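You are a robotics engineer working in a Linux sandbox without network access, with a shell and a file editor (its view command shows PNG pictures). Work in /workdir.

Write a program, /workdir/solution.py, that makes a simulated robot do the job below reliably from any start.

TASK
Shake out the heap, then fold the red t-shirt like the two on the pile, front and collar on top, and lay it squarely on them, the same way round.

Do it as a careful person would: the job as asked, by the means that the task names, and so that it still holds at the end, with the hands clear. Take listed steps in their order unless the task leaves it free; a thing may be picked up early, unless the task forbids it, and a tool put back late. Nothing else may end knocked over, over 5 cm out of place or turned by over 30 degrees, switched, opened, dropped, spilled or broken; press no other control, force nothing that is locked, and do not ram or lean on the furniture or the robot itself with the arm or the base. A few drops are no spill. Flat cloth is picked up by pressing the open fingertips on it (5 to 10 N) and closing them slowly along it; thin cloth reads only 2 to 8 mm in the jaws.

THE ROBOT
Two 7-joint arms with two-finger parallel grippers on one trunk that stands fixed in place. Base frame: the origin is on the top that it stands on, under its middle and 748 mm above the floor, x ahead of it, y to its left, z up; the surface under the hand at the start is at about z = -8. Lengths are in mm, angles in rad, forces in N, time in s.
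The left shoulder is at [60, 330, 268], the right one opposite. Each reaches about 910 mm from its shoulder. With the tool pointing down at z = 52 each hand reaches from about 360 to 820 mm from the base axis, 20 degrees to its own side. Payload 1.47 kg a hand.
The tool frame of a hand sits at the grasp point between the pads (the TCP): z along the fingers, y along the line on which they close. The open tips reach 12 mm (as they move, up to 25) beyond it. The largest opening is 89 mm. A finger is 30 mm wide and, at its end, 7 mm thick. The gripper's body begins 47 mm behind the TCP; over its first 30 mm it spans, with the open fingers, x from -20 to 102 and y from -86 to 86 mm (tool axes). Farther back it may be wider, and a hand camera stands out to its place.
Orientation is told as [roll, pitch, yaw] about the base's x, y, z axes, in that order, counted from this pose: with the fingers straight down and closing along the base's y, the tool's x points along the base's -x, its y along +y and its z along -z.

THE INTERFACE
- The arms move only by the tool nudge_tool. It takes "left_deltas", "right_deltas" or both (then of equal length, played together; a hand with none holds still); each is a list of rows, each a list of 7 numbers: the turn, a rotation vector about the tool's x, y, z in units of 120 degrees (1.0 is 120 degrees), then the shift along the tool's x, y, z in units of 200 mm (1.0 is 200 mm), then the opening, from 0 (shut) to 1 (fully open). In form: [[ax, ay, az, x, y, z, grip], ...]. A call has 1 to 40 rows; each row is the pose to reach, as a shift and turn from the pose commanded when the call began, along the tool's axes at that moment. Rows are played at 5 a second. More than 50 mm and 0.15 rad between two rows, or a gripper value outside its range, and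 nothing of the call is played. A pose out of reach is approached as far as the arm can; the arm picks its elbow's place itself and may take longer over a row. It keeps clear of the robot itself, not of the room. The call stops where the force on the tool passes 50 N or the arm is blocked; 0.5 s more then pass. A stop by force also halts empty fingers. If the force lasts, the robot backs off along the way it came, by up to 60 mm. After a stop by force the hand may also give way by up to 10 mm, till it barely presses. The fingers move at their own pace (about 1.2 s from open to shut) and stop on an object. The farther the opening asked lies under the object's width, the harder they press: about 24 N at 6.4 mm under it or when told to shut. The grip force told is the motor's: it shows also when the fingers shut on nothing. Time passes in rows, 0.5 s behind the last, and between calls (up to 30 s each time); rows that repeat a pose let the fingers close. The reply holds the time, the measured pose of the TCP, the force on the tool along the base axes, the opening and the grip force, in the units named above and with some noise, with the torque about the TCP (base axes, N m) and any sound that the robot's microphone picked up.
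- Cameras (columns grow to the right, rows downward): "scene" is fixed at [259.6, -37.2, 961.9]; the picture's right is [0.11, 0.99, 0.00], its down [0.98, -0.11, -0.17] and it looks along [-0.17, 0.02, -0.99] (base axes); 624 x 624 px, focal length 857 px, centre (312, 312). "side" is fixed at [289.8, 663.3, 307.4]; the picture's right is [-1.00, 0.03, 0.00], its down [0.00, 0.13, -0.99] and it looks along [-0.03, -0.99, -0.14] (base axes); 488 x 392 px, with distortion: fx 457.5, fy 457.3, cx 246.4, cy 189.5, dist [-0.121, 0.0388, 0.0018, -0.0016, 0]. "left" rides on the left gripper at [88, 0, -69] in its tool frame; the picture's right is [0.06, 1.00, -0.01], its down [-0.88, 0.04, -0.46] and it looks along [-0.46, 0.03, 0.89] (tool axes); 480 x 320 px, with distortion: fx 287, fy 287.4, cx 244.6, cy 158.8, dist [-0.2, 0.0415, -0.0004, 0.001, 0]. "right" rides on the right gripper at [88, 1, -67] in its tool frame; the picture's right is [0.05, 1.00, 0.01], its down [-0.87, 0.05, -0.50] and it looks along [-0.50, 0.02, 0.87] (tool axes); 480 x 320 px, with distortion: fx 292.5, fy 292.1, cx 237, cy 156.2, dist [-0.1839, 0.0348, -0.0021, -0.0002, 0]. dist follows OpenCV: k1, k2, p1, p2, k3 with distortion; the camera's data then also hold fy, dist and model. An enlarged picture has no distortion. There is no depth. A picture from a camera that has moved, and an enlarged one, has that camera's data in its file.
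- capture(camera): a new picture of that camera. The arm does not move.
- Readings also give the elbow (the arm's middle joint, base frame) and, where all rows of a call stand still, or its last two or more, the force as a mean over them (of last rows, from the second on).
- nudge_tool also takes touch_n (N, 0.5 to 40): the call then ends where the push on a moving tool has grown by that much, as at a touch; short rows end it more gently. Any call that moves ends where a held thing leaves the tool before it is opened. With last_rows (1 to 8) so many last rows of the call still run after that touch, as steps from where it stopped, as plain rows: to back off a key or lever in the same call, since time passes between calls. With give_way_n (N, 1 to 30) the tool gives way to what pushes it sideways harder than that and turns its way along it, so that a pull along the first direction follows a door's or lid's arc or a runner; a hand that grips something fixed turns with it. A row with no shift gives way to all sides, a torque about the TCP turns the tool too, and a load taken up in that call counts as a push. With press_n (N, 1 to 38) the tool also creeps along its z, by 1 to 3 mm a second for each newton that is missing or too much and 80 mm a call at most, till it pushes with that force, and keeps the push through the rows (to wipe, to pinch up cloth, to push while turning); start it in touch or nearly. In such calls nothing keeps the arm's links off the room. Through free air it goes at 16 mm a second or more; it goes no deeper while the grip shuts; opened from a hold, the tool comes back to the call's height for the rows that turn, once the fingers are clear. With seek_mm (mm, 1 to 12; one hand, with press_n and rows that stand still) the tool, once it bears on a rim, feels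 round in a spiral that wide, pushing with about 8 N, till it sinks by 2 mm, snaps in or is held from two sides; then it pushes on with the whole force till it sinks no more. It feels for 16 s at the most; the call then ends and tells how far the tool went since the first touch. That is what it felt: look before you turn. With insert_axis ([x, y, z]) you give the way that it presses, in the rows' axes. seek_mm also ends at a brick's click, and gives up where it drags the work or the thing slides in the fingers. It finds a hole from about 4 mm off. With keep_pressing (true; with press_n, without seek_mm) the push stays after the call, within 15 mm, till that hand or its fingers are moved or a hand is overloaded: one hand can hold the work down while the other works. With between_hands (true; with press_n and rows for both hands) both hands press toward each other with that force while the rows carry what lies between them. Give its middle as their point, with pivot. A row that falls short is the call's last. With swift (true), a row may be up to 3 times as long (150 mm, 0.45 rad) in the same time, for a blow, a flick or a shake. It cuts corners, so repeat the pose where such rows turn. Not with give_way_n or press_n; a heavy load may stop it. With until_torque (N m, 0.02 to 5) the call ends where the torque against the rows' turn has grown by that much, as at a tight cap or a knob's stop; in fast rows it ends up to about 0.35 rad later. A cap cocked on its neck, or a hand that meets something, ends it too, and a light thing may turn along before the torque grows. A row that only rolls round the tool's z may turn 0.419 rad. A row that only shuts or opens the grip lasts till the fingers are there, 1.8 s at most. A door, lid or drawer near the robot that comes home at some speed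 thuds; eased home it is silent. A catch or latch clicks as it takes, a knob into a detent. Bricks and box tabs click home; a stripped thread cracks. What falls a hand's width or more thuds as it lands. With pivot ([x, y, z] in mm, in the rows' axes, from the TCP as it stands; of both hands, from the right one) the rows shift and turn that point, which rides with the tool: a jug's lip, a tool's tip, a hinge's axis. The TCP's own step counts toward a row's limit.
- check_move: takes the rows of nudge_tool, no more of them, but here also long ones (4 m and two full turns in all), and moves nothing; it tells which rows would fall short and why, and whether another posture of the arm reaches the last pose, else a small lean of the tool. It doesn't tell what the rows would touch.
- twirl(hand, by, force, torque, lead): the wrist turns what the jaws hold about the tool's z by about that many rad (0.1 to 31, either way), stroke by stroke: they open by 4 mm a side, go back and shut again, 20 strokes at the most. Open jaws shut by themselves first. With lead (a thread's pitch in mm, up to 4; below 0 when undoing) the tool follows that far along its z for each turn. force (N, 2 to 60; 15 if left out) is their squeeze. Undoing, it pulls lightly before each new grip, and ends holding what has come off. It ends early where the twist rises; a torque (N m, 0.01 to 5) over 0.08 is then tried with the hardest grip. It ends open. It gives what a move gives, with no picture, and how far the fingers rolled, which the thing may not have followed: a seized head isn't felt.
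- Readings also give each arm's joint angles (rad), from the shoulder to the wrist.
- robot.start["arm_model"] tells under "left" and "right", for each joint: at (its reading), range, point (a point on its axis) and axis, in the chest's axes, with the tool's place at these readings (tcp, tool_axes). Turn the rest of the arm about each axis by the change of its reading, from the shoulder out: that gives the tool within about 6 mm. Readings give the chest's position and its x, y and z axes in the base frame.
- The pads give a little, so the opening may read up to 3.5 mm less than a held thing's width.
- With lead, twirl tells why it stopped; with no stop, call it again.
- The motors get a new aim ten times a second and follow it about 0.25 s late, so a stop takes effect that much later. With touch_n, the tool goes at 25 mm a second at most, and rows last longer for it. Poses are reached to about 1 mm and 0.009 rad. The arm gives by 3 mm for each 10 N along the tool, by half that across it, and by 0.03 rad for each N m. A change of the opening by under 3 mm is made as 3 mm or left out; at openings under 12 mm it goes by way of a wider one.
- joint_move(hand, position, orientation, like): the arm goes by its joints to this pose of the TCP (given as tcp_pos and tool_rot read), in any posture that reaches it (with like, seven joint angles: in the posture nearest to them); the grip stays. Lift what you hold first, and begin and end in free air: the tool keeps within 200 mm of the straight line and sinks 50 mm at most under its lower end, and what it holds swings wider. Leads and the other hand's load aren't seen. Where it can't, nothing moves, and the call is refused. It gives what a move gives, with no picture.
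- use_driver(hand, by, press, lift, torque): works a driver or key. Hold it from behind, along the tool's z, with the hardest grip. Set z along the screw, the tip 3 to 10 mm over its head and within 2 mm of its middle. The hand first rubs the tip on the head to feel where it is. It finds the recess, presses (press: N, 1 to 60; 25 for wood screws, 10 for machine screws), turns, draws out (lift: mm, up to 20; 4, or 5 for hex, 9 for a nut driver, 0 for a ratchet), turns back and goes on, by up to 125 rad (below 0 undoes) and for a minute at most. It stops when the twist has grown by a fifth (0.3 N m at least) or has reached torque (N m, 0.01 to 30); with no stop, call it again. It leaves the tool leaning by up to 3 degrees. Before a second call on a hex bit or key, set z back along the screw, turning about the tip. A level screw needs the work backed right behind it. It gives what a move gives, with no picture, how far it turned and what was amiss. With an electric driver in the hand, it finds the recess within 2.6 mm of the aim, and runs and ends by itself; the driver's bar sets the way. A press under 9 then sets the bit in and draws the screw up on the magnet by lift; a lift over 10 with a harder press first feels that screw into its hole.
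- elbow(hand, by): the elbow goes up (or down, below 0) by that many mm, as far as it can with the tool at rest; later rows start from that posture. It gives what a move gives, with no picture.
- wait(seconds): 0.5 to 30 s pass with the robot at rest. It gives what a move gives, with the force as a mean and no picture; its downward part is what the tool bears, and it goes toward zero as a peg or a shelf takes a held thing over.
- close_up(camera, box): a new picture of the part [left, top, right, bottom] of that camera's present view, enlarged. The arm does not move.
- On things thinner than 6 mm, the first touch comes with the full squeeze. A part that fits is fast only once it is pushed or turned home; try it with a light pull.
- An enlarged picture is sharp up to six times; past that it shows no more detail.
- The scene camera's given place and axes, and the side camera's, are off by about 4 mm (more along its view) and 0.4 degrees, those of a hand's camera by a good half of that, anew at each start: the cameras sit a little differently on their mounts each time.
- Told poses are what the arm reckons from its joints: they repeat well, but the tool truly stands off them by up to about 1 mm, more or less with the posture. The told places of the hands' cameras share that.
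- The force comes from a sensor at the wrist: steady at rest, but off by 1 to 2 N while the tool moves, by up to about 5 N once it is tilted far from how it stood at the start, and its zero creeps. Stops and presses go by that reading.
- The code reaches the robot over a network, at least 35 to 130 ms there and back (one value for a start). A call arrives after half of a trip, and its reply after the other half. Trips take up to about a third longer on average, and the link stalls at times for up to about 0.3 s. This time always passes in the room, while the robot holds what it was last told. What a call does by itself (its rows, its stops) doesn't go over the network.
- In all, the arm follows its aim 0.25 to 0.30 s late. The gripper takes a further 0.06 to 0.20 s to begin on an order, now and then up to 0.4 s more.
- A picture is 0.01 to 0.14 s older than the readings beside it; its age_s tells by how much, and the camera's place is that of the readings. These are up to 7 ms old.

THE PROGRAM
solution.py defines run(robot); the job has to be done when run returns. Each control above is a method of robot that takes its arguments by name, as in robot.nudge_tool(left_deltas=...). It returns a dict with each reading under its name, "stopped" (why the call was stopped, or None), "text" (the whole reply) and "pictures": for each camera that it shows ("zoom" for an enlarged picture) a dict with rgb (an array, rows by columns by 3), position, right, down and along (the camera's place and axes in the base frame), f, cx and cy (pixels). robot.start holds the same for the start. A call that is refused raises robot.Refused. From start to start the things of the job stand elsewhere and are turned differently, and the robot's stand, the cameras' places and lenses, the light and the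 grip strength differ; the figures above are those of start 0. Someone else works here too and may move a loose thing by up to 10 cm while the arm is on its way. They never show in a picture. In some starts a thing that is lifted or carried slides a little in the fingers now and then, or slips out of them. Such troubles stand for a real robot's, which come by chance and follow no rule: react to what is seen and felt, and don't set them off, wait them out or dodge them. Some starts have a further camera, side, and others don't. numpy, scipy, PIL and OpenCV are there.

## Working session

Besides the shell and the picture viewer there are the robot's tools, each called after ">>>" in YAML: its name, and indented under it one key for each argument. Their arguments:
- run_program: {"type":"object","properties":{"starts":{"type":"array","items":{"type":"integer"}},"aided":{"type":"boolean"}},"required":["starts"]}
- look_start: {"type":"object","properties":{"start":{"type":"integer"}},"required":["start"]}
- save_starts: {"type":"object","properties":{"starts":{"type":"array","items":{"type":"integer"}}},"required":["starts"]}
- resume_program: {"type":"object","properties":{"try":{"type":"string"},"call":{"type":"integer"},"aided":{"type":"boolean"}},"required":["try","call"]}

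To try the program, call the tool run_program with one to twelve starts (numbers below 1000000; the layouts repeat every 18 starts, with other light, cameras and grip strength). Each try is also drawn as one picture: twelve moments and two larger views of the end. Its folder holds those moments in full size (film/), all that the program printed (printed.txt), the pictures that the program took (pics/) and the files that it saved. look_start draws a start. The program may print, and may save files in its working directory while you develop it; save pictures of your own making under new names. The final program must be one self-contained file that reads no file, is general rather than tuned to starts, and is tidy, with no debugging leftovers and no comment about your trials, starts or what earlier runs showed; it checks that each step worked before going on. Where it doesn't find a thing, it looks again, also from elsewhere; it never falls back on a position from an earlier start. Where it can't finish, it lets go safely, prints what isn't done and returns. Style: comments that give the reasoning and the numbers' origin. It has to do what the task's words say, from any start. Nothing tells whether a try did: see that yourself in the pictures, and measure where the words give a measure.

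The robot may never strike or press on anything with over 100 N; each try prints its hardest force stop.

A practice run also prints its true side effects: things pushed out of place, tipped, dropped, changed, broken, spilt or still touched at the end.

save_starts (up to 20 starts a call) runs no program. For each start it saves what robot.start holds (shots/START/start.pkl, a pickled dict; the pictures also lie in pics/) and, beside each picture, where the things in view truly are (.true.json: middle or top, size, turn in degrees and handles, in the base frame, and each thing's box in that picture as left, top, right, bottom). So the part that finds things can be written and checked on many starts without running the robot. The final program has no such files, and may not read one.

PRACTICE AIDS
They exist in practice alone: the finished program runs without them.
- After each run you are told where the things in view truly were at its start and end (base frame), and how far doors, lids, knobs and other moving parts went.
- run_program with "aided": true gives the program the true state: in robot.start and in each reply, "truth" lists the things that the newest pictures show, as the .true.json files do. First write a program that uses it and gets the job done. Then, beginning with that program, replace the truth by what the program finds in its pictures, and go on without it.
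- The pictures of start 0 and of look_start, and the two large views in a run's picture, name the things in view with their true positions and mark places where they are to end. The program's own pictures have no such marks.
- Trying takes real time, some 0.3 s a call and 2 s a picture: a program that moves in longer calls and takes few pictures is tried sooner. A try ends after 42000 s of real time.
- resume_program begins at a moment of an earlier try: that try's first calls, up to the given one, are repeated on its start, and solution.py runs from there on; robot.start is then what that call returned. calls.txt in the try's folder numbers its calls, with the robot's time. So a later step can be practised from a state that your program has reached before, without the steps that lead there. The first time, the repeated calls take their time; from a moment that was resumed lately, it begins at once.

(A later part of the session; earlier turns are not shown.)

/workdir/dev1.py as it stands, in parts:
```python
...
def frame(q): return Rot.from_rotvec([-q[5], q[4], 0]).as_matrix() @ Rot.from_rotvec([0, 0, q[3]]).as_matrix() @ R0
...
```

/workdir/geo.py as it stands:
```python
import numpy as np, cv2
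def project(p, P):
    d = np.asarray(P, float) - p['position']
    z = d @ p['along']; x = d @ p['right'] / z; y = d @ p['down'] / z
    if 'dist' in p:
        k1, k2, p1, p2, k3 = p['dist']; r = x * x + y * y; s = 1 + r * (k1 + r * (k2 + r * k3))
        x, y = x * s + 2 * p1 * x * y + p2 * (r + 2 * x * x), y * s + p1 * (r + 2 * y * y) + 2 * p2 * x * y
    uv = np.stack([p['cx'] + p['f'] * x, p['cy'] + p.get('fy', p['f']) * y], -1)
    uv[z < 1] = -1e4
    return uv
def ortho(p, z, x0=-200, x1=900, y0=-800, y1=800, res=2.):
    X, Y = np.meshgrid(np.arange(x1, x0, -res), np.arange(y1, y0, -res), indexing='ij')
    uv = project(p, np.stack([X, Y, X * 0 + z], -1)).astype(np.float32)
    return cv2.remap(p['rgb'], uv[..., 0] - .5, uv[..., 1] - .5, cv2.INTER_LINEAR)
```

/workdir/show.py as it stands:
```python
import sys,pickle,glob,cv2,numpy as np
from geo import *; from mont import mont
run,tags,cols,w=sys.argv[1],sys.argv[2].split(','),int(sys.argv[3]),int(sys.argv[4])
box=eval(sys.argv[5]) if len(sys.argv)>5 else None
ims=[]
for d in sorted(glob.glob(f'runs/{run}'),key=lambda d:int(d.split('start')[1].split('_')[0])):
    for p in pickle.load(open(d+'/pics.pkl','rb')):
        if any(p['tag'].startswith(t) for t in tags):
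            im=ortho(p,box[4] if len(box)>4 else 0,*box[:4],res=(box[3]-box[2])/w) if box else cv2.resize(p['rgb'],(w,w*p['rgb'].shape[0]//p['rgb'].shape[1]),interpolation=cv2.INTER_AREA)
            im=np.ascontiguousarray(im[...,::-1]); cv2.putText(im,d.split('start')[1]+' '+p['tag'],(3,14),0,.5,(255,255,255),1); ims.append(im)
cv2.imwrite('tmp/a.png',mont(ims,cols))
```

View /workdir/tmp/a.png

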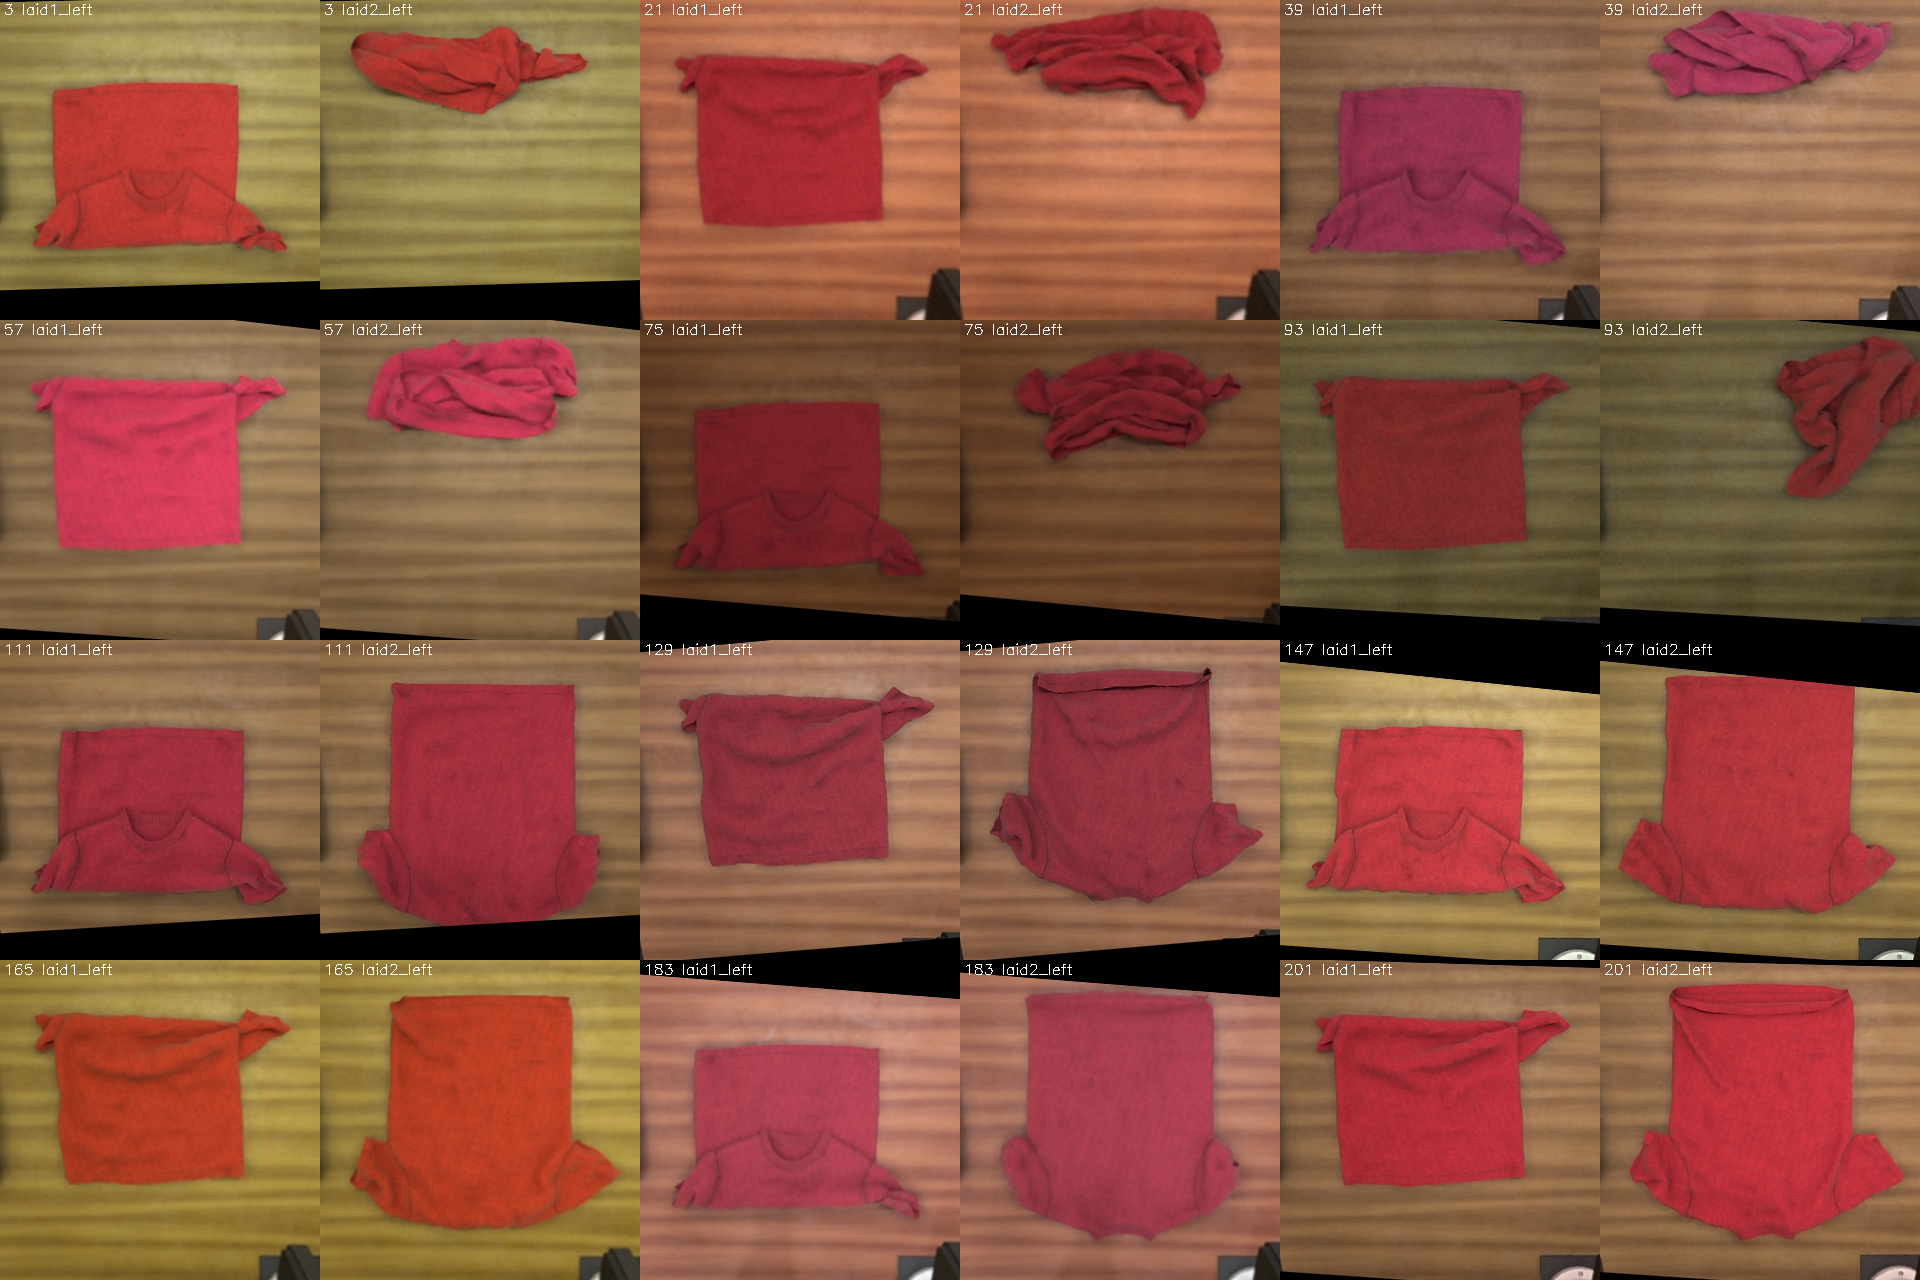

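```bash
cd /workdir
mkdir -p src; cat > src/a_head.py <<'E'
"""Shake out a heaped red t-shirt, fold it like those on the pile and lay it on them.

Lengths are in mm and angles in rad, in the base frame.
"""
import itertools

import cv2
import numpy as np
from scipy import ndimage
from scipy.spatial.transform import Rotation

PI = np.pi
HANDS = ("left", "right")
SIDE = {"left": 1, "right": -1}
OTHER = {"left": "right", "right": "left"}
SHOULDER = {h: np.array([60.0, 330.0 * SIDE[h], 268.0]) for h in HANDS}
FULL_OPEN = 88.8


class Setback(Exception):
    """A step did not work; the shirt has to be looked at anew."""


class Impossible(Exception):
    """The job cannot go on."""


# ---------------------------------------------------------------- plane geometry

def heading(angle):
    return np.array([np.cos(angle), np.sin(angle)])


def angle_of(v):
    return np.arctan2(v[..., 1], v[..., 0])


def left_of(v):
    return np.array([-v[1], v[0]])


def norm(v):
    return np.linalg.norm(v, axis=-1)


def unit(v):
    return v / np.maximum(norm(v), 1e-9)[..., None]


def dot(a, b):
    return (a * b).sum(-1)


def wrap(angle, period=2 * PI):
    return (angle + period / 2) % period - period / 2


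def excess(value, scale):
    """A soft limit: nothing below zero, 1 at `scale`, growing as the square."""
    return (np.maximum(value, 0) / scale) ** 2


E
cat > src/c_arm.py <<'E'
# ---------------------------------------------------------------- the arms' geometry
# A pose is [x, y, z, yaw, lean_x, lean_y, opening]: x and y of the middle between the
# fingertips, z of their lowest corner, a yaw that is never wrapped (so that a straight line
# between two poses turns the wrist the allowed way round), and the way the wrist leans.

def tip_reach(opening):
    """How far the tips stand beyond the TCP: they swing on 55 mm links, from 12 mm when open
    to 25 mm when nearly shut."""
    return np.sqrt(55.0 ** 2 - (35.5 - (FULL_OPEN - opening) / 2) ** 2) - 30.0


def tool_axes(pose):
    flat = np.reshape(pose, (-1, 7))
    zero = np.zeros(len(flat))
    turn = (Rotation.from_rotvec(np.stack([-flat[:, 5], flat[:, 4], zero], 1))
            * Rotation.from_rotvec(np.stack([zero, zero, flat[:, 3]], 1)))
    return (turn.as_matrix() * [-1, 1, -1]).reshape(np.shape(pose)[:-1] + (3, 3))


def tcp_offset(pose, axes):
    """From a pose's x, y, z to its TCP. A tip is 7 mm thick, and about 24 mm of the finger's
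    30 mm width are left between its bevels."""
    opening = pose[..., 6]
    offset = -tip_reach(opening)[..., None] * axes[..., 2]
    offset[..., 2] += 12 * abs(axes[..., 2, 0]) + (opening / 2 + 7) * abs(axes[..., 2, 1])
    return offset


# Link lengths as in robot.start["arm_model"]: shoulder to elbow, elbow to wrist, the wrist's
# sideways step, and from there to the TCP. The forearm's axis dips 0.22 rad under its chord.
UPPER_ARM, FOREARM, WRIST_STEP, HAND_LENGTH, FOREARM_DIP = 297.7, 351.2, 76.0, 247.0, 0.22

# Balls that cover fingers, knuckles (2), camera, gripper, flange, wrist (2), forearm (3),
# elbow and upper arm; the first eight make up the hand.
BALL_RADII = np.array([24, 40, 40, 30, 52, 48, 52, 55, 52, 52, 58, 68, 65.0])
HAND_BALLS = 8
# x, y, z, radius: both arms' columns, and the mast between them, which leans backwards.
TRUNK_BALLS = np.array([[60, y, z, r] for y in (330, -330) for z, r in ((50, 65), (150, 65), (268, 95))]
                       + [[10, 0, 50, 65]] + [[-0.2 * z, 0, z, 35] for z in range(150, 900, 70)], float)


def arm_shape(hand, poses):
    """The arm's balls with the elbow up, and a cost for nearing the ends of its range."""
    axes = tool_axes(poses)
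    x, y, z = axes[..., 0], axes[..., 1], axes[..., 2]
    tcp = poses[..., :3] + tcp_offset(poses, axes)
    flange = tcp - HAND_LENGTH * z
    shoulder = SHOULDER[hand]
    step = unit((flange - shoulder) * [1, 1, 0])
    for _ in range(3):      # the wrist's step lies in the plane of forearm and tool
        wrist = flange - WRIST_STEP * step
        stretch = norm(wrist - shoulder)
        line = unit(wrist - shoulder)
        along = np.clip((stretch ** 2 + UPPER_ARM ** 2 - FOREARM ** 2) / (2 * stretch), -UPPER_ARM, UPPER_ARM)
        rise = unit([0, 0, 1] - line * line[..., 2:])
        elbow = shoulder + along[..., None] * line + np.sqrt(UPPER_ARM ** 2 - along ** 2)[..., None] * rise
        chord = unit(wrist - elbow)
        over = unit([0, 0, 1] - chord * chord[..., 2:])
        forearm = np.cos(FOREARM_DIP) * chord - np.sin(FOREARM_DIP) * over
        step = unit(forearm - dot(forearm, z)[..., None] * z + 0.2 * step)
    nominal = poses[..., 3] - angle_of(flange - shoulder) - PI
    roll = nominal + wrap(np.arctan2(dot(y, step), dot(x, step)) - nominal)
    outward = dot(step, unit((wrist - shoulder) * [1, 1, 0]))
    cost = (excess(stretch - 605, 12)                       # the arm is straight at 649
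            + excess(250 - stretch, 25)                     # folded up tight
            + excess(abs(roll) - 2.55, 0.15)                # the last joint ends at 3.05
            + excess(dot(forearm, z) - 0.9, 0.04)           # the wrist's singular pose
            + excess(0.5 - outward, 0.3))
    balls = np.stack([tcp, tcp - 65 * z + 32 * y, tcp - 65 * z - 32 * y, tcp + 88 * x - 69 * z,
                      tcp - 125 * z - 8 * x, tcp - 185 * z, flange, wrist, wrist - 90 * forearm,
                      wrist - 180 * forearm, wrist - 270 * forearm, elbow, (elbow + shoulder) / 2], -2)
    gaps = (norm(balls[..., :HAND_BALLS, None, :] - TRUNK_BALLS[:, :3])
            - BALL_RADII[:HAND_BALLS, None] - TRUNK_BALLS[:, 3])
    return balls, cost + excess(60 - gaps.min((-1, -2)), 20)


def arms_gap(a, b):
    """The clearance between each of one arm's shapes and each of the other's."""
    pa, pb = a.reshape(-1, 3), b.reshape(-1, 3)
    apart = np.sqrt(np.maximum(dot(pa, pa)[:, None] + dot(pb, pb) - 2 * pa @ pb.T, 0))
    apart = apart.reshape(len(a), -1, len(b), len(BALL_RADII)) - BALL_RADII
    return (apart.min(3) - BALL_RADII[:, None]).min(1)


FREE_LEANS = np.array([[0, 0]] + [size * heading(k * PI / 4) for size in (0.2, 0.4, 0.65) for k in range(8)])


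class Station:
    """A place that the fingertips pass. `jaw` is the direction in which they close, give or
    take half a turn; `lean` is the lean wished for. Where they press on the cloth, both have
    to touch, so the hand may only lean at right angles to `jaw`."""

    def __init__(self, xy, z, jaw, opening=0.0, lean=(0.0, 0.0), pressing=False):
        self.pose = np.array([xy[0], xy[1], z, jaw - PI / 2, lean[0], lean[1], opening], float)
        self.pressing = pressing

    def choices(self, turn):
        if self.pressing:
            leans = np.linspace(-0.45, 0.45, 7)[:, None] * heading(self.pose[3])
        else:
            leans = FREE_LEANS
        poses = np.tile(self.pose, (len(leans), 1))
        poses[:, 3] += turn
        poses[:, 4:6] += leans
        return poses, (norm(leans) / (0.4 if self.pressing else 0.7)) ** 2 + excess(norm(poses[:, 4:6]) - 0.8, 0.1)


def plan_tracks(tracks, room, hands=HANDS):
    """Share one or two lists of Stations out between the hands. For each way of doing so, and
    each way round that the jaws can face, find the leans that keep the arms in range and
    clear. Gives [(cost, {hand: poses})], best first; a cost under about 10 is workable."""
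    ways = {}
    for (index, track), hand in itertools.product(enumerate(tracks), hands):
        middle = np.mean([s.pose[3] - angle_of(s.pose[:3] - SHOULDER[hand]) - PI for s in track])
        first = wrap(middle, PI) - middle
        ways[index, hand] = []
        for turn in (first, first - PI * np.sign(first + middle)):
            choices = [s.choices(turn) for s in track]
            balls, cost = arm_shape(hand, np.concatenate([poses for poses, _ in choices]))
            cuts = np.cumsum([len(poses) for poses, _ in choices])[:-1]
            ways[index, hand].append([(poses, b, c + extra) for (poses, extra), b, c in zip(
                choices, np.split(balls, cuts), np.split(cost + room.cost(balls), cuts))])
    plans = []
    for order in itertools.permutations(hands, len(tracks)):
        for way in itertools.product(*(ways[index, hand] for index, hand in enumerate(order))):
            if len(way) == 2 and sum(cost.min() for track in way for _, _, cost in track) > 200:
                continue
            total, path = 0.0, {hand: [] for hand in order}
            for stations in zip(*way):
                costs = [cost + (norm(poses[:, 4:6] - path[hand][-1][4:6]) ** 2 / 2 if path[hand] else 0)
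                         for hand, (poses, _, cost) in zip(order, stations)]
                table = costs[0]
                if len(costs) == 2:
                    table = costs[0][:, None] + costs[1] + excess(55 - arms_gap(stations[0][1], stations[1][1]), 18)
                best = np.unravel_index(table.argmin(), table.shape)
                total += table[best]
                for hand, (poses, _, _), k in zip(order, stations, best):
                    path[hand].append(poses[k])
            plans.append((total, {hand: np.array(poses) for hand, poses in path.items()}))
    return sorted(plans, key=lambda plan: plan[0])


def shifted(pose, by=(0, 0), up=0.0, opening=None):
    pose = pose + [by[0], by[1], up, 0, 0, 0, 0]
    if opening is not None:
        pose[6] = opening
    return pose


# ---------------------------------------------------------------- moving

class Arms:
    """Moves the hands through poses. Rows count from the pose last commanded, so that pose is
    kept here and drawn towards the readings whenever the hand bears no load."""

    def __init__(self, robot):
        self.robot = robot
        self.reading = robot.start
        self.pose = {h: self.measured(h, robot.start[h + "_gripper_width"]) for h in HANDS}

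    def measured(self, hand, opening):
        tcp = np.array(self.reading[hand + "_tcp_pos"], float)
        turn = Rotation.from_euler("xyz", self.reading[hand + "_tool_rot"])
        up = turn.apply([0, 0, 1])
        lean = up[:2] / np.sinc(np.arccos(min(1.0, up[2])) / PI)
        yaw = angle_of((Rotation.from_rotvec([lean[1], -lean[0], 0]) * turn).apply([1, 0, 0]))
        # The last joint reads 0 with the camera facing away from the shoulder.
        near = (angle_of(tcp + HAND_LENGTH * up - SHOULDER[hand]) + PI
                + SIDE[hand] * self.reading[hand + "_joint angles"][6])
        pose = np.array([0, 0, 0, near + wrap(yaw - near), lean[0], lean[1], min(opening, FULL_OPEN)])
        pose[:3] = tcp - tcp_offset(pose, tool_axes(pose))
        return pose

    def width(self, hand):
        return self.reading[hand + "_gripper_width"]

    def force(self, hand):
        return np.array(self.reading[hand + "_force"], float)

    def rows(self, paths):
        rows = {}
        for hand, path in paths.items():
            poses = np.array([self.pose[hand], *path])
            axes = tool_axes(poses)
            tcp = poses[:, :3] + tcp_offset(poses, axes)
            turns = Rotation.from_matrix(axes[0].T @ axes[1:]).as_rotvec() / np.radians(120)
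            grips = np.clip(poses[1:, 6:] / FULL_OPEN, 0, 1)
            rows[hand + "_deltas"] = np.hstack([turns, (tcp[1:] - tcp[0]) @ axes[0] / 200, grips]).tolist()
        return rows

    def can(self, paths):
        try:
            return "would fall short" not in self.robot.check_move(**self.rows(paths))["text"]
        except self.robot.Refused:
            return False

    def play(self, paths, **options):
        """One call, a row for each pose. Tells whether the hands got to the last one."""
        self.reading = self.robot.nudge_tool(**self.rows(paths), **options)
        arrived = not self.reading["stopped"]
        for hand, path in paths.items():
            seen = self.measured(hand, path[-1][6])
            error = seen - path[-1]
            error[3] = wrap(error[3])
            if "press_n" in options:
                self.pose[hand] = shifted(seen, up=-0.3 * options["press_n"])    # it gives 0.3 mm/N
            elif self.reading["stopped"] or norm(error[:3]) > 8 or norm(error[3:6]) > 0.07:
                self.pose[hand] = seen
                arrived = False
            else:
                self.pose[hand] = seen - error * (0.7 if norm(self.force(hand)) < 2 else 1.0)
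        return arrived

    def move(self, paths, stride=45.0, swift=False):
        """Go through the poses on straight lines, `stride` mm to a row (one figure, or one for
        each leg). A row that falls short ends its call, so the rest is then tried again."""
        legs = len(next(iter(paths.values())))
        rows, at = {hand: [] for hand in paths}, {hand: self.pose[hand] for hand in paths}
        for leg, pace in enumerate(np.broadcast_to(stride, legs)):
            change = {hand: paths[hand][leg] - at[hand] for hand in paths}
            count = int(np.ceil(max(max(1, norm(c[:3]) / pace, np.hypot(c[3], norm(c[4:6])) / (0.36 if swift else 0.12))
                                    for c in change.values())))
            for hand in paths:
                rows[hand] += [at[hand] + change[hand] * k / count for k in range(1, count + 1)]
                at[hand] = paths[hand][leg]
        total, done, misses = len(rows[hand]), 0, 0
        while done < total:
            part = {hand: rows[hand][done:done + 40] for hand in paths}
            if self.play(part, swift=swift or misses > 0):
                done += 40
                continue
            if self.reading["stopped"]:
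                raise Setback(self.reading["stopped"])
            off = sum(norm((np.array(part[hand]) - self.pose[hand]) * [1, 1, 1, 200, 200, 200, 0]) for hand in paths)
            misses += 1
            if off.min() > 45 or misses > 8 or swift:
                raise Setback("an arm fell short")
            done += off.argmin() + 1


E
cat > src/b_see.py <<'E'
# ---------------------------------------------------------------- pictures

def project(picture, points):
    """Pixel places (of pixel corners, as cx and cy are) of points in the base frame."""
    rays = points - picture["position"]
    depth = np.maximum(rays @ picture["along"], 1e-3)
    x, y = rays @ picture["right"] / depth, rays @ picture["down"] / depth
    if "dist" in picture:
        k1, k2, p1, p2, k3 = picture["dist"]
        r2 = np.minimum(x * x + y * y, 2.5)      # the lens formula holds only inside the picture
        gain = 1 + r2 * (k1 + r2 * (k2 + r2 * k3))
        x, y = np.clip(x, -9, 9), np.clip(y, -9, 9)
        x, y = (x * gain + 2 * p1 * x * y + p2 * (r2 + 2 * x * x),
                y * gain + 2 * p2 * x * y + p1 * (r2 + 2 * y * y))
    return np.stack([picture["cx"] + picture["f"] * x, picture["cy"] + picture.get("fy", picture["f"]) * y], -1)


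class Grid:
    """Cells of a level plane: rows run along `axis`, columns to the left of it."""

    def __init__(self, middle, half, cell=1.0, axis=(1.0, 0.0)):
        self.cell = cell
        self.axes = np.array([axis, left_of(axis)], float)
        half = np.broadcast_to(half, 2).astype(float)
        self.origin = np.asarray(middle, float) - half @ self.axes
        self.shape = tuple(int(n) + 1 for n in 2 * half / cell)

    def place(self, cells):
        return self.origin + (np.asarray(cells) * self.cell) @ self.axes

    def places(self):
        return self.place(np.stack(np.indices(self.shape), -1))

    def read(self, field, places, outside=0.0):
        cells = (places - self.origin) @ self.axes.T / self.cell
        return ndimage.map_coordinates(field, np.moveaxis(cells, -1, 0), float, order=1, cval=outside)

    def view(self, picture, z):
        """The picture laid on the plane at height z, and which cells it covers."""
        pixels = project(picture, np.dstack([self.places(), np.full(self.shape, z)])).astype(np.float32) - 0.5
        rgb = cv2.remap(picture["rgb"].astype(np.float32), pixels, None, cv2.INTER_LINEAR, borderMode=cv2.BORDER_REPLICATE)
        size = np.array(picture["rgb"].shape[1::-1])
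        return rgb, ((pixels > 1) & (pixels < size - 2)).all(-1)


def disc(radius):
    size = 2 * int(round(radius)) + 1
    return cv2.getStructuringElement(cv2.MORPH_ELLIPSE, (size, size))


def grow(mask, radius):
    return cv2.dilate(mask.astype(np.uint8), disc(radius)) > 0


def shrink(mask, radius):
    return cv2.erode(mask.astype(np.uint8), disc(radius)) > 0


def blur(field, sigma):
    return cv2.GaussianBlur(field.astype(np.float32), (0, 0), sigma)


def largest_part(mask):
    labels, count = ndimage.label(mask)
    return labels == 1 + np.bincount(labels.ravel())[1:].argmax() if count else mask


def hues(rgb):
    """Each colour's share of the sum: the same in light and shade. The 6 grey levels keep
    near-black pixels neutral."""
    return (rgb + 6) / (rgb + 6).sum(-1, keepdims=True)


def red_cloth(rgb, seen, cell):
    """The largest patch of red cloth, or None. Whatever the colour cast, wood and yellow cloth
    have their green about halfway between red and blue or above, and red cloth far below."""
    hue = hues(blur(rgb, 1.0 / cell))
    redness = (hue[..., 0] + hue[..., 2] - 2 * hue[..., 1]) * seen
    core = largest_part(shrink(redness > max(0.22, 0.65 * blur(redness, 15 / cell).max()), 12 / cell))
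    around = grow(core, 70 / cell) & ~grow(core, 30 / cell) & seen
    if core.sum() * cell ** 2 < 1500 or not around.any():
        return None
    cloth, ground = np.median(hue[core], 0), np.median(hue[around], 0)
    mask = ((hue - ground) @ (cloth - ground) > 0.5 * dot(cloth - ground, cloth - ground)) & seen
    # Leads and plugs are 12 mm thick at most: cut off what is that thin, but keep the corners.
    body = ndimage.binary_propagation(core, mask=grow(shrink(mask, 8 / cell), 8 / cell) | core)
    return ndimage.binary_fill_holes(largest_part(mask & grow(body, 6 / cell)))


class Outline:
    """A patch of cloth as seen from above."""

    def __init__(self, grid, mask):
        self.grid, self.mask = grid, mask
        contour = max(cv2.findContours(mask.astype(np.uint8), cv2.RETR_EXTERNAL, cv2.CHAIN_APPROX_NONE)[0], key=len)
        self.edge = grid.place(contour[:, 0, ::-1])
        self.middle = grid.place(ndimage.center_of_mass(mask))
        self.area = mask.sum() * grid.cell ** 2

    def covers(self, places):
        return self.grid.read(self.mask.view(np.uint8), places) > 0.5

    def reach(self, starts, direction):
        """How far from each start, along the direction, the last of the cloth lies."""
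        steps = np.arange(-100.0, 600.0)
        inside = self.covers(np.asarray(starts)[..., None, :] + steps[:, None] * direction)
        return np.where(inside, steps, steps[0]).max(-1) + 0.5


def fit_line(s, values):
    """Value at s = 0, slope and typical miss of a line through the points, outliers ignored."""
    i, j = np.triu_indices(len(s), max(1, len(s) // 3))
    slope = np.median((values[j] - values[i]) / (s[j] - s[i]))
    level = np.median(values - slope * s)
    return level, slope, np.mean(abs(values - level - slope * s))


class Body:
    """A shirt whose hem end lies flat. `hem` is the middle of the hem, `up` points to the
    collar and `across` to the left of that; corners[+1] and [-1] are the hem's two ends."""

    def __init__(self, outline, hem, up, width):
        self.outline = outline
        for _ in range(2):
            across = left_of(up)
            along = np.linspace(0.1, 0.5, 20) * width
            sides = {s: fit_line(along, outline.reach(hem + along[:, None] * up, s * across)) for s in (1, -1)}
            over = np.linspace(-0.43, 0.43, 30) * width
            end = fit_line(over, outline.reach(hem + over[:, None] * across, -up))
            self.corners = {s: hem + s * sides[s][0] * across - (end[0] + s * sides[s][0] * end[1]) * up for s in (1, -1)}
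            hem = (self.corners[1] + self.corners[-1]) / 2
            width = sum(level + slope * along.mean() for level, slope, _ in sides.values())
            up = unit(up + (sides[1][1] - sides[-1][1]) / 2 * across)
        self.hem, self.up, self.across, self.width = hem, up, left_of(up), width
        self.roughness = end[2] + sides[1][2] + sides[-1][2] + 20 * (abs(end[1]) + abs(sides[1][1] + sides[-1][1]))
        self.length = self.top(np.linspace(-0.25, 0.25, 41) * width).max()

    def at(self, along, over=0.0):
        return self.hem + np.multiply.outer(along, self.up) + np.multiply.outer(over, self.across)

    def top(self, over):
        return self.outline.reach(self.at(0.0, over), self.up)


def find_body(outline, least_width, most_width):
    """Find the hem as the end of the outline that best fills a rectangle, or give None."""
    places = outline.grid.place(np.argwhere(outline.mask[::4, ::4]) * 4)
    share = (4 * outline.grid.cell) ** 2
    found = []
    for angle in np.radians(np.arange(0, 360, 2)):
        up = heading(angle)
        along, over = places @ up, places @ left_of(up)
        depth = 0.6 * least_width       # well short of the sleeves
        end = along < along.min() + depth
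        width = np.ptp(over[end]) + 4
        if least_width < width < most_width:
            hem = along.min() * up + (over[end].min() + over[end].max()) / 2 * left_of(up)
            found.append((end.sum() * share / (width * depth), hem, up, width))
    if not found:
        return None
    fill, *guess = max(found, key=lambda item: item[0])
    if fill < 0.8:
        return None
    body = Body(outline, *guess)
    return body if body.roughness < 16 and body.width > least_width else None


E
cat > t1.py <<'E'
exec(open('src/a_head.py').read()+open('src/b_see.py').read()+open('src/c_arm.py').read())
import pickle,glob,time
np.set_printoptions(precision=0,suppress=True,linewidth=200)
for d in sorted(glob.glob('runs/008*')):
    for p in pickle.load(open(d+'/pics.pkl','rb')):
        if not p['tag'].startswith('laid'): continue
        t=time.time();g=Grid([380,-90],330); m=red_cloth(*g.view(p,0),1.); o=Outline(g,m); b=find_body(o,250,400)
        oc=np.array(p['truth']['red t-shirt']['own_corners'])[:2,:2]
        print(d[-4:],p['tag'][:5],int(o.area),*([b.corners[1],b.corners[-1],oc.ravel(),'W%.0f L%.0f r%.1f'%(b.width,b.length,b.roughness),b.top(np.arange(-120,121,20.))] if b else []),'%.2f'%(time.time()-t))
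E
python3 t1.py
```

```text
t111 laid1 97940 [ 507. -236.] [503.  86.] [ 502.   81.  503. -231.] W322 L288 r3.7 [286. 286. 286. 284. 284. 286. 284. 286. 284. 284. 282. 280. 278.] 0.20
t111 laid2 140881 [ 582. -254.] [584.  65.] [ 581.   67.  577. -248.] W320 L420 r1.7 [402. 410. 418. 420. 418. 418. 416. 416. 414. 412. 412. 410. 404.] 0.18
t129 laid1 97989 [264.  73.] [ 279. -245.] [ 271.   67.  287. -235.] W319 L296 r5.8 [278. 280. 284. 284. 286. 288. 290. 294. 294. 296. 296. 298. 302.] 0.18
t129 laid2 131081 [ 607. -243.] [602.  60.] [ 577.   52.  596. -233.] W310 L402 r5.0 [366. 372. 382. 388. 398. 398. 392. 392. 400. 394. 388. 378. 366.] 0.19
t147 laid1 98935 [ 508. -235.] [508.  88.] [ 503.   78.  503. -229.] W323 L290 r4.5 [284. 286. 288. 286. 286. 288. 290. 290. 286. 288. 288. 288. 284.] 0.18
t147 laid2 141949 [ 581. -254.] [603.  74.] [ 591.   70.  588. -248.] W325 L402 r4.3 [394. 396. 398. 400. 398. 400. 402. 400. 400. 396. 402. 408. 402.] 0.18
t165 laid1 97085 [267.  81.] [ 280. -236.] [ 272.   68.  284. -233.] W318 L292 r5.1 [274. 276. 278. 280. 284. 284. 286. 290. 290. 290. 292. 296. 300.] 0.17
t165 laid2 137667 [ 598. -251.] [597.  64.] [ 588.   66.  596. -244.] W315 L408 r1.9 [396. 398. 400. 404. 408. 406. 404. 404. 404. 400. 402. 394. 388.] 0.18
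t183 laid1 94570 [ 512. -228.] [509.  96.] [ 502.   91.  508. -228.] W321 L284 r3.8 [288. 286. 284. 284. 284. 284. 284. 282. 282. 280. 280. 280. 278.] 0.18
t183 laid2 138896 [ 596. -251.] [603.  70.] [ 587.   73.  599. -245.] W322 L430 r3.7 [392. 400. 408. 414. 428. 420. 418. 418. 424. 420. 412. 404. 394.] 0.19
t201 laid1 98575 [263.  81.] [ 277. -238.] [ 268.   78.  281. -234.] W322 L298 r4.7 [278. 278. 280. 282. 282. 284. 288. 290. 292. 298. 298. 300. 302.] 0.19
t201 laid2 147192 [ 616. -255.] [618.  63.] [ 595.   59.  602. -242.] W316 L446 r3.9 [408. 416. 422. 428. 440. 446. 438. 434. 440. 436. 428. 418. 410.] 0.19
rt21 laid1 96075 [262.  82.] [ 274. -232.] [ 268.   79.  279. -236.] W318 L296 r4.1 [278. 280. 282. 284. 288. 286. 290. 292. 294. 294. 296. 296. 298.] 0.18
rt21 laid2 45855 0.17
art3 laid1 95571 [ 518. -226.] [509.  99.] [ 501.   98.  512. -223.] W323 L288 r4.2 [290. 288. 288. 286. 286. 284. 284. 282. 280. 278. 278. 278. 278.] 0.17
art3 laid2 37098 0.17
rt39 laid1 97312 [ 508. -234.] [505.  87.] [ 505.   79.  507. -230.] W317 L290 r4.4 [288. 290. 288. 286. 286. 288. 288. 290. 286. 282. 282. 282. 280.] 0.17
rt39 laid2 43819 0.17
rt57 laid1 99951 [256.  88.] [ 268. -230.] [ 268.   83.  276. -234.] W322 L300 r4.1 [286. 288. 288. 288. 290. 290. 294. 296. 296. 298. 300. 302. 306.] 0.18
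rt57 laid2 51631 0.17
rt75 laid1 97418 [ 520. -228.] [507.  96.] [ 503.   97.  516. -223.] W323 L288 r3.2 [288. 290. 288. 286. 286. 286. 288. 286. 286. 286. 284. 282. 278.] 0.18
rt75 laid2 45935 0.17
rt93 laid1 99732 [255.  79.] [ 272. -242.] [ 265.   77.  278. -237.] W324 L300 r4.4 [286. 286. 286. 288. 290. 290. 292. 296. 296. 300. 300. 304. 306.] 0.17
rt93 laid2 46529 0.17
```

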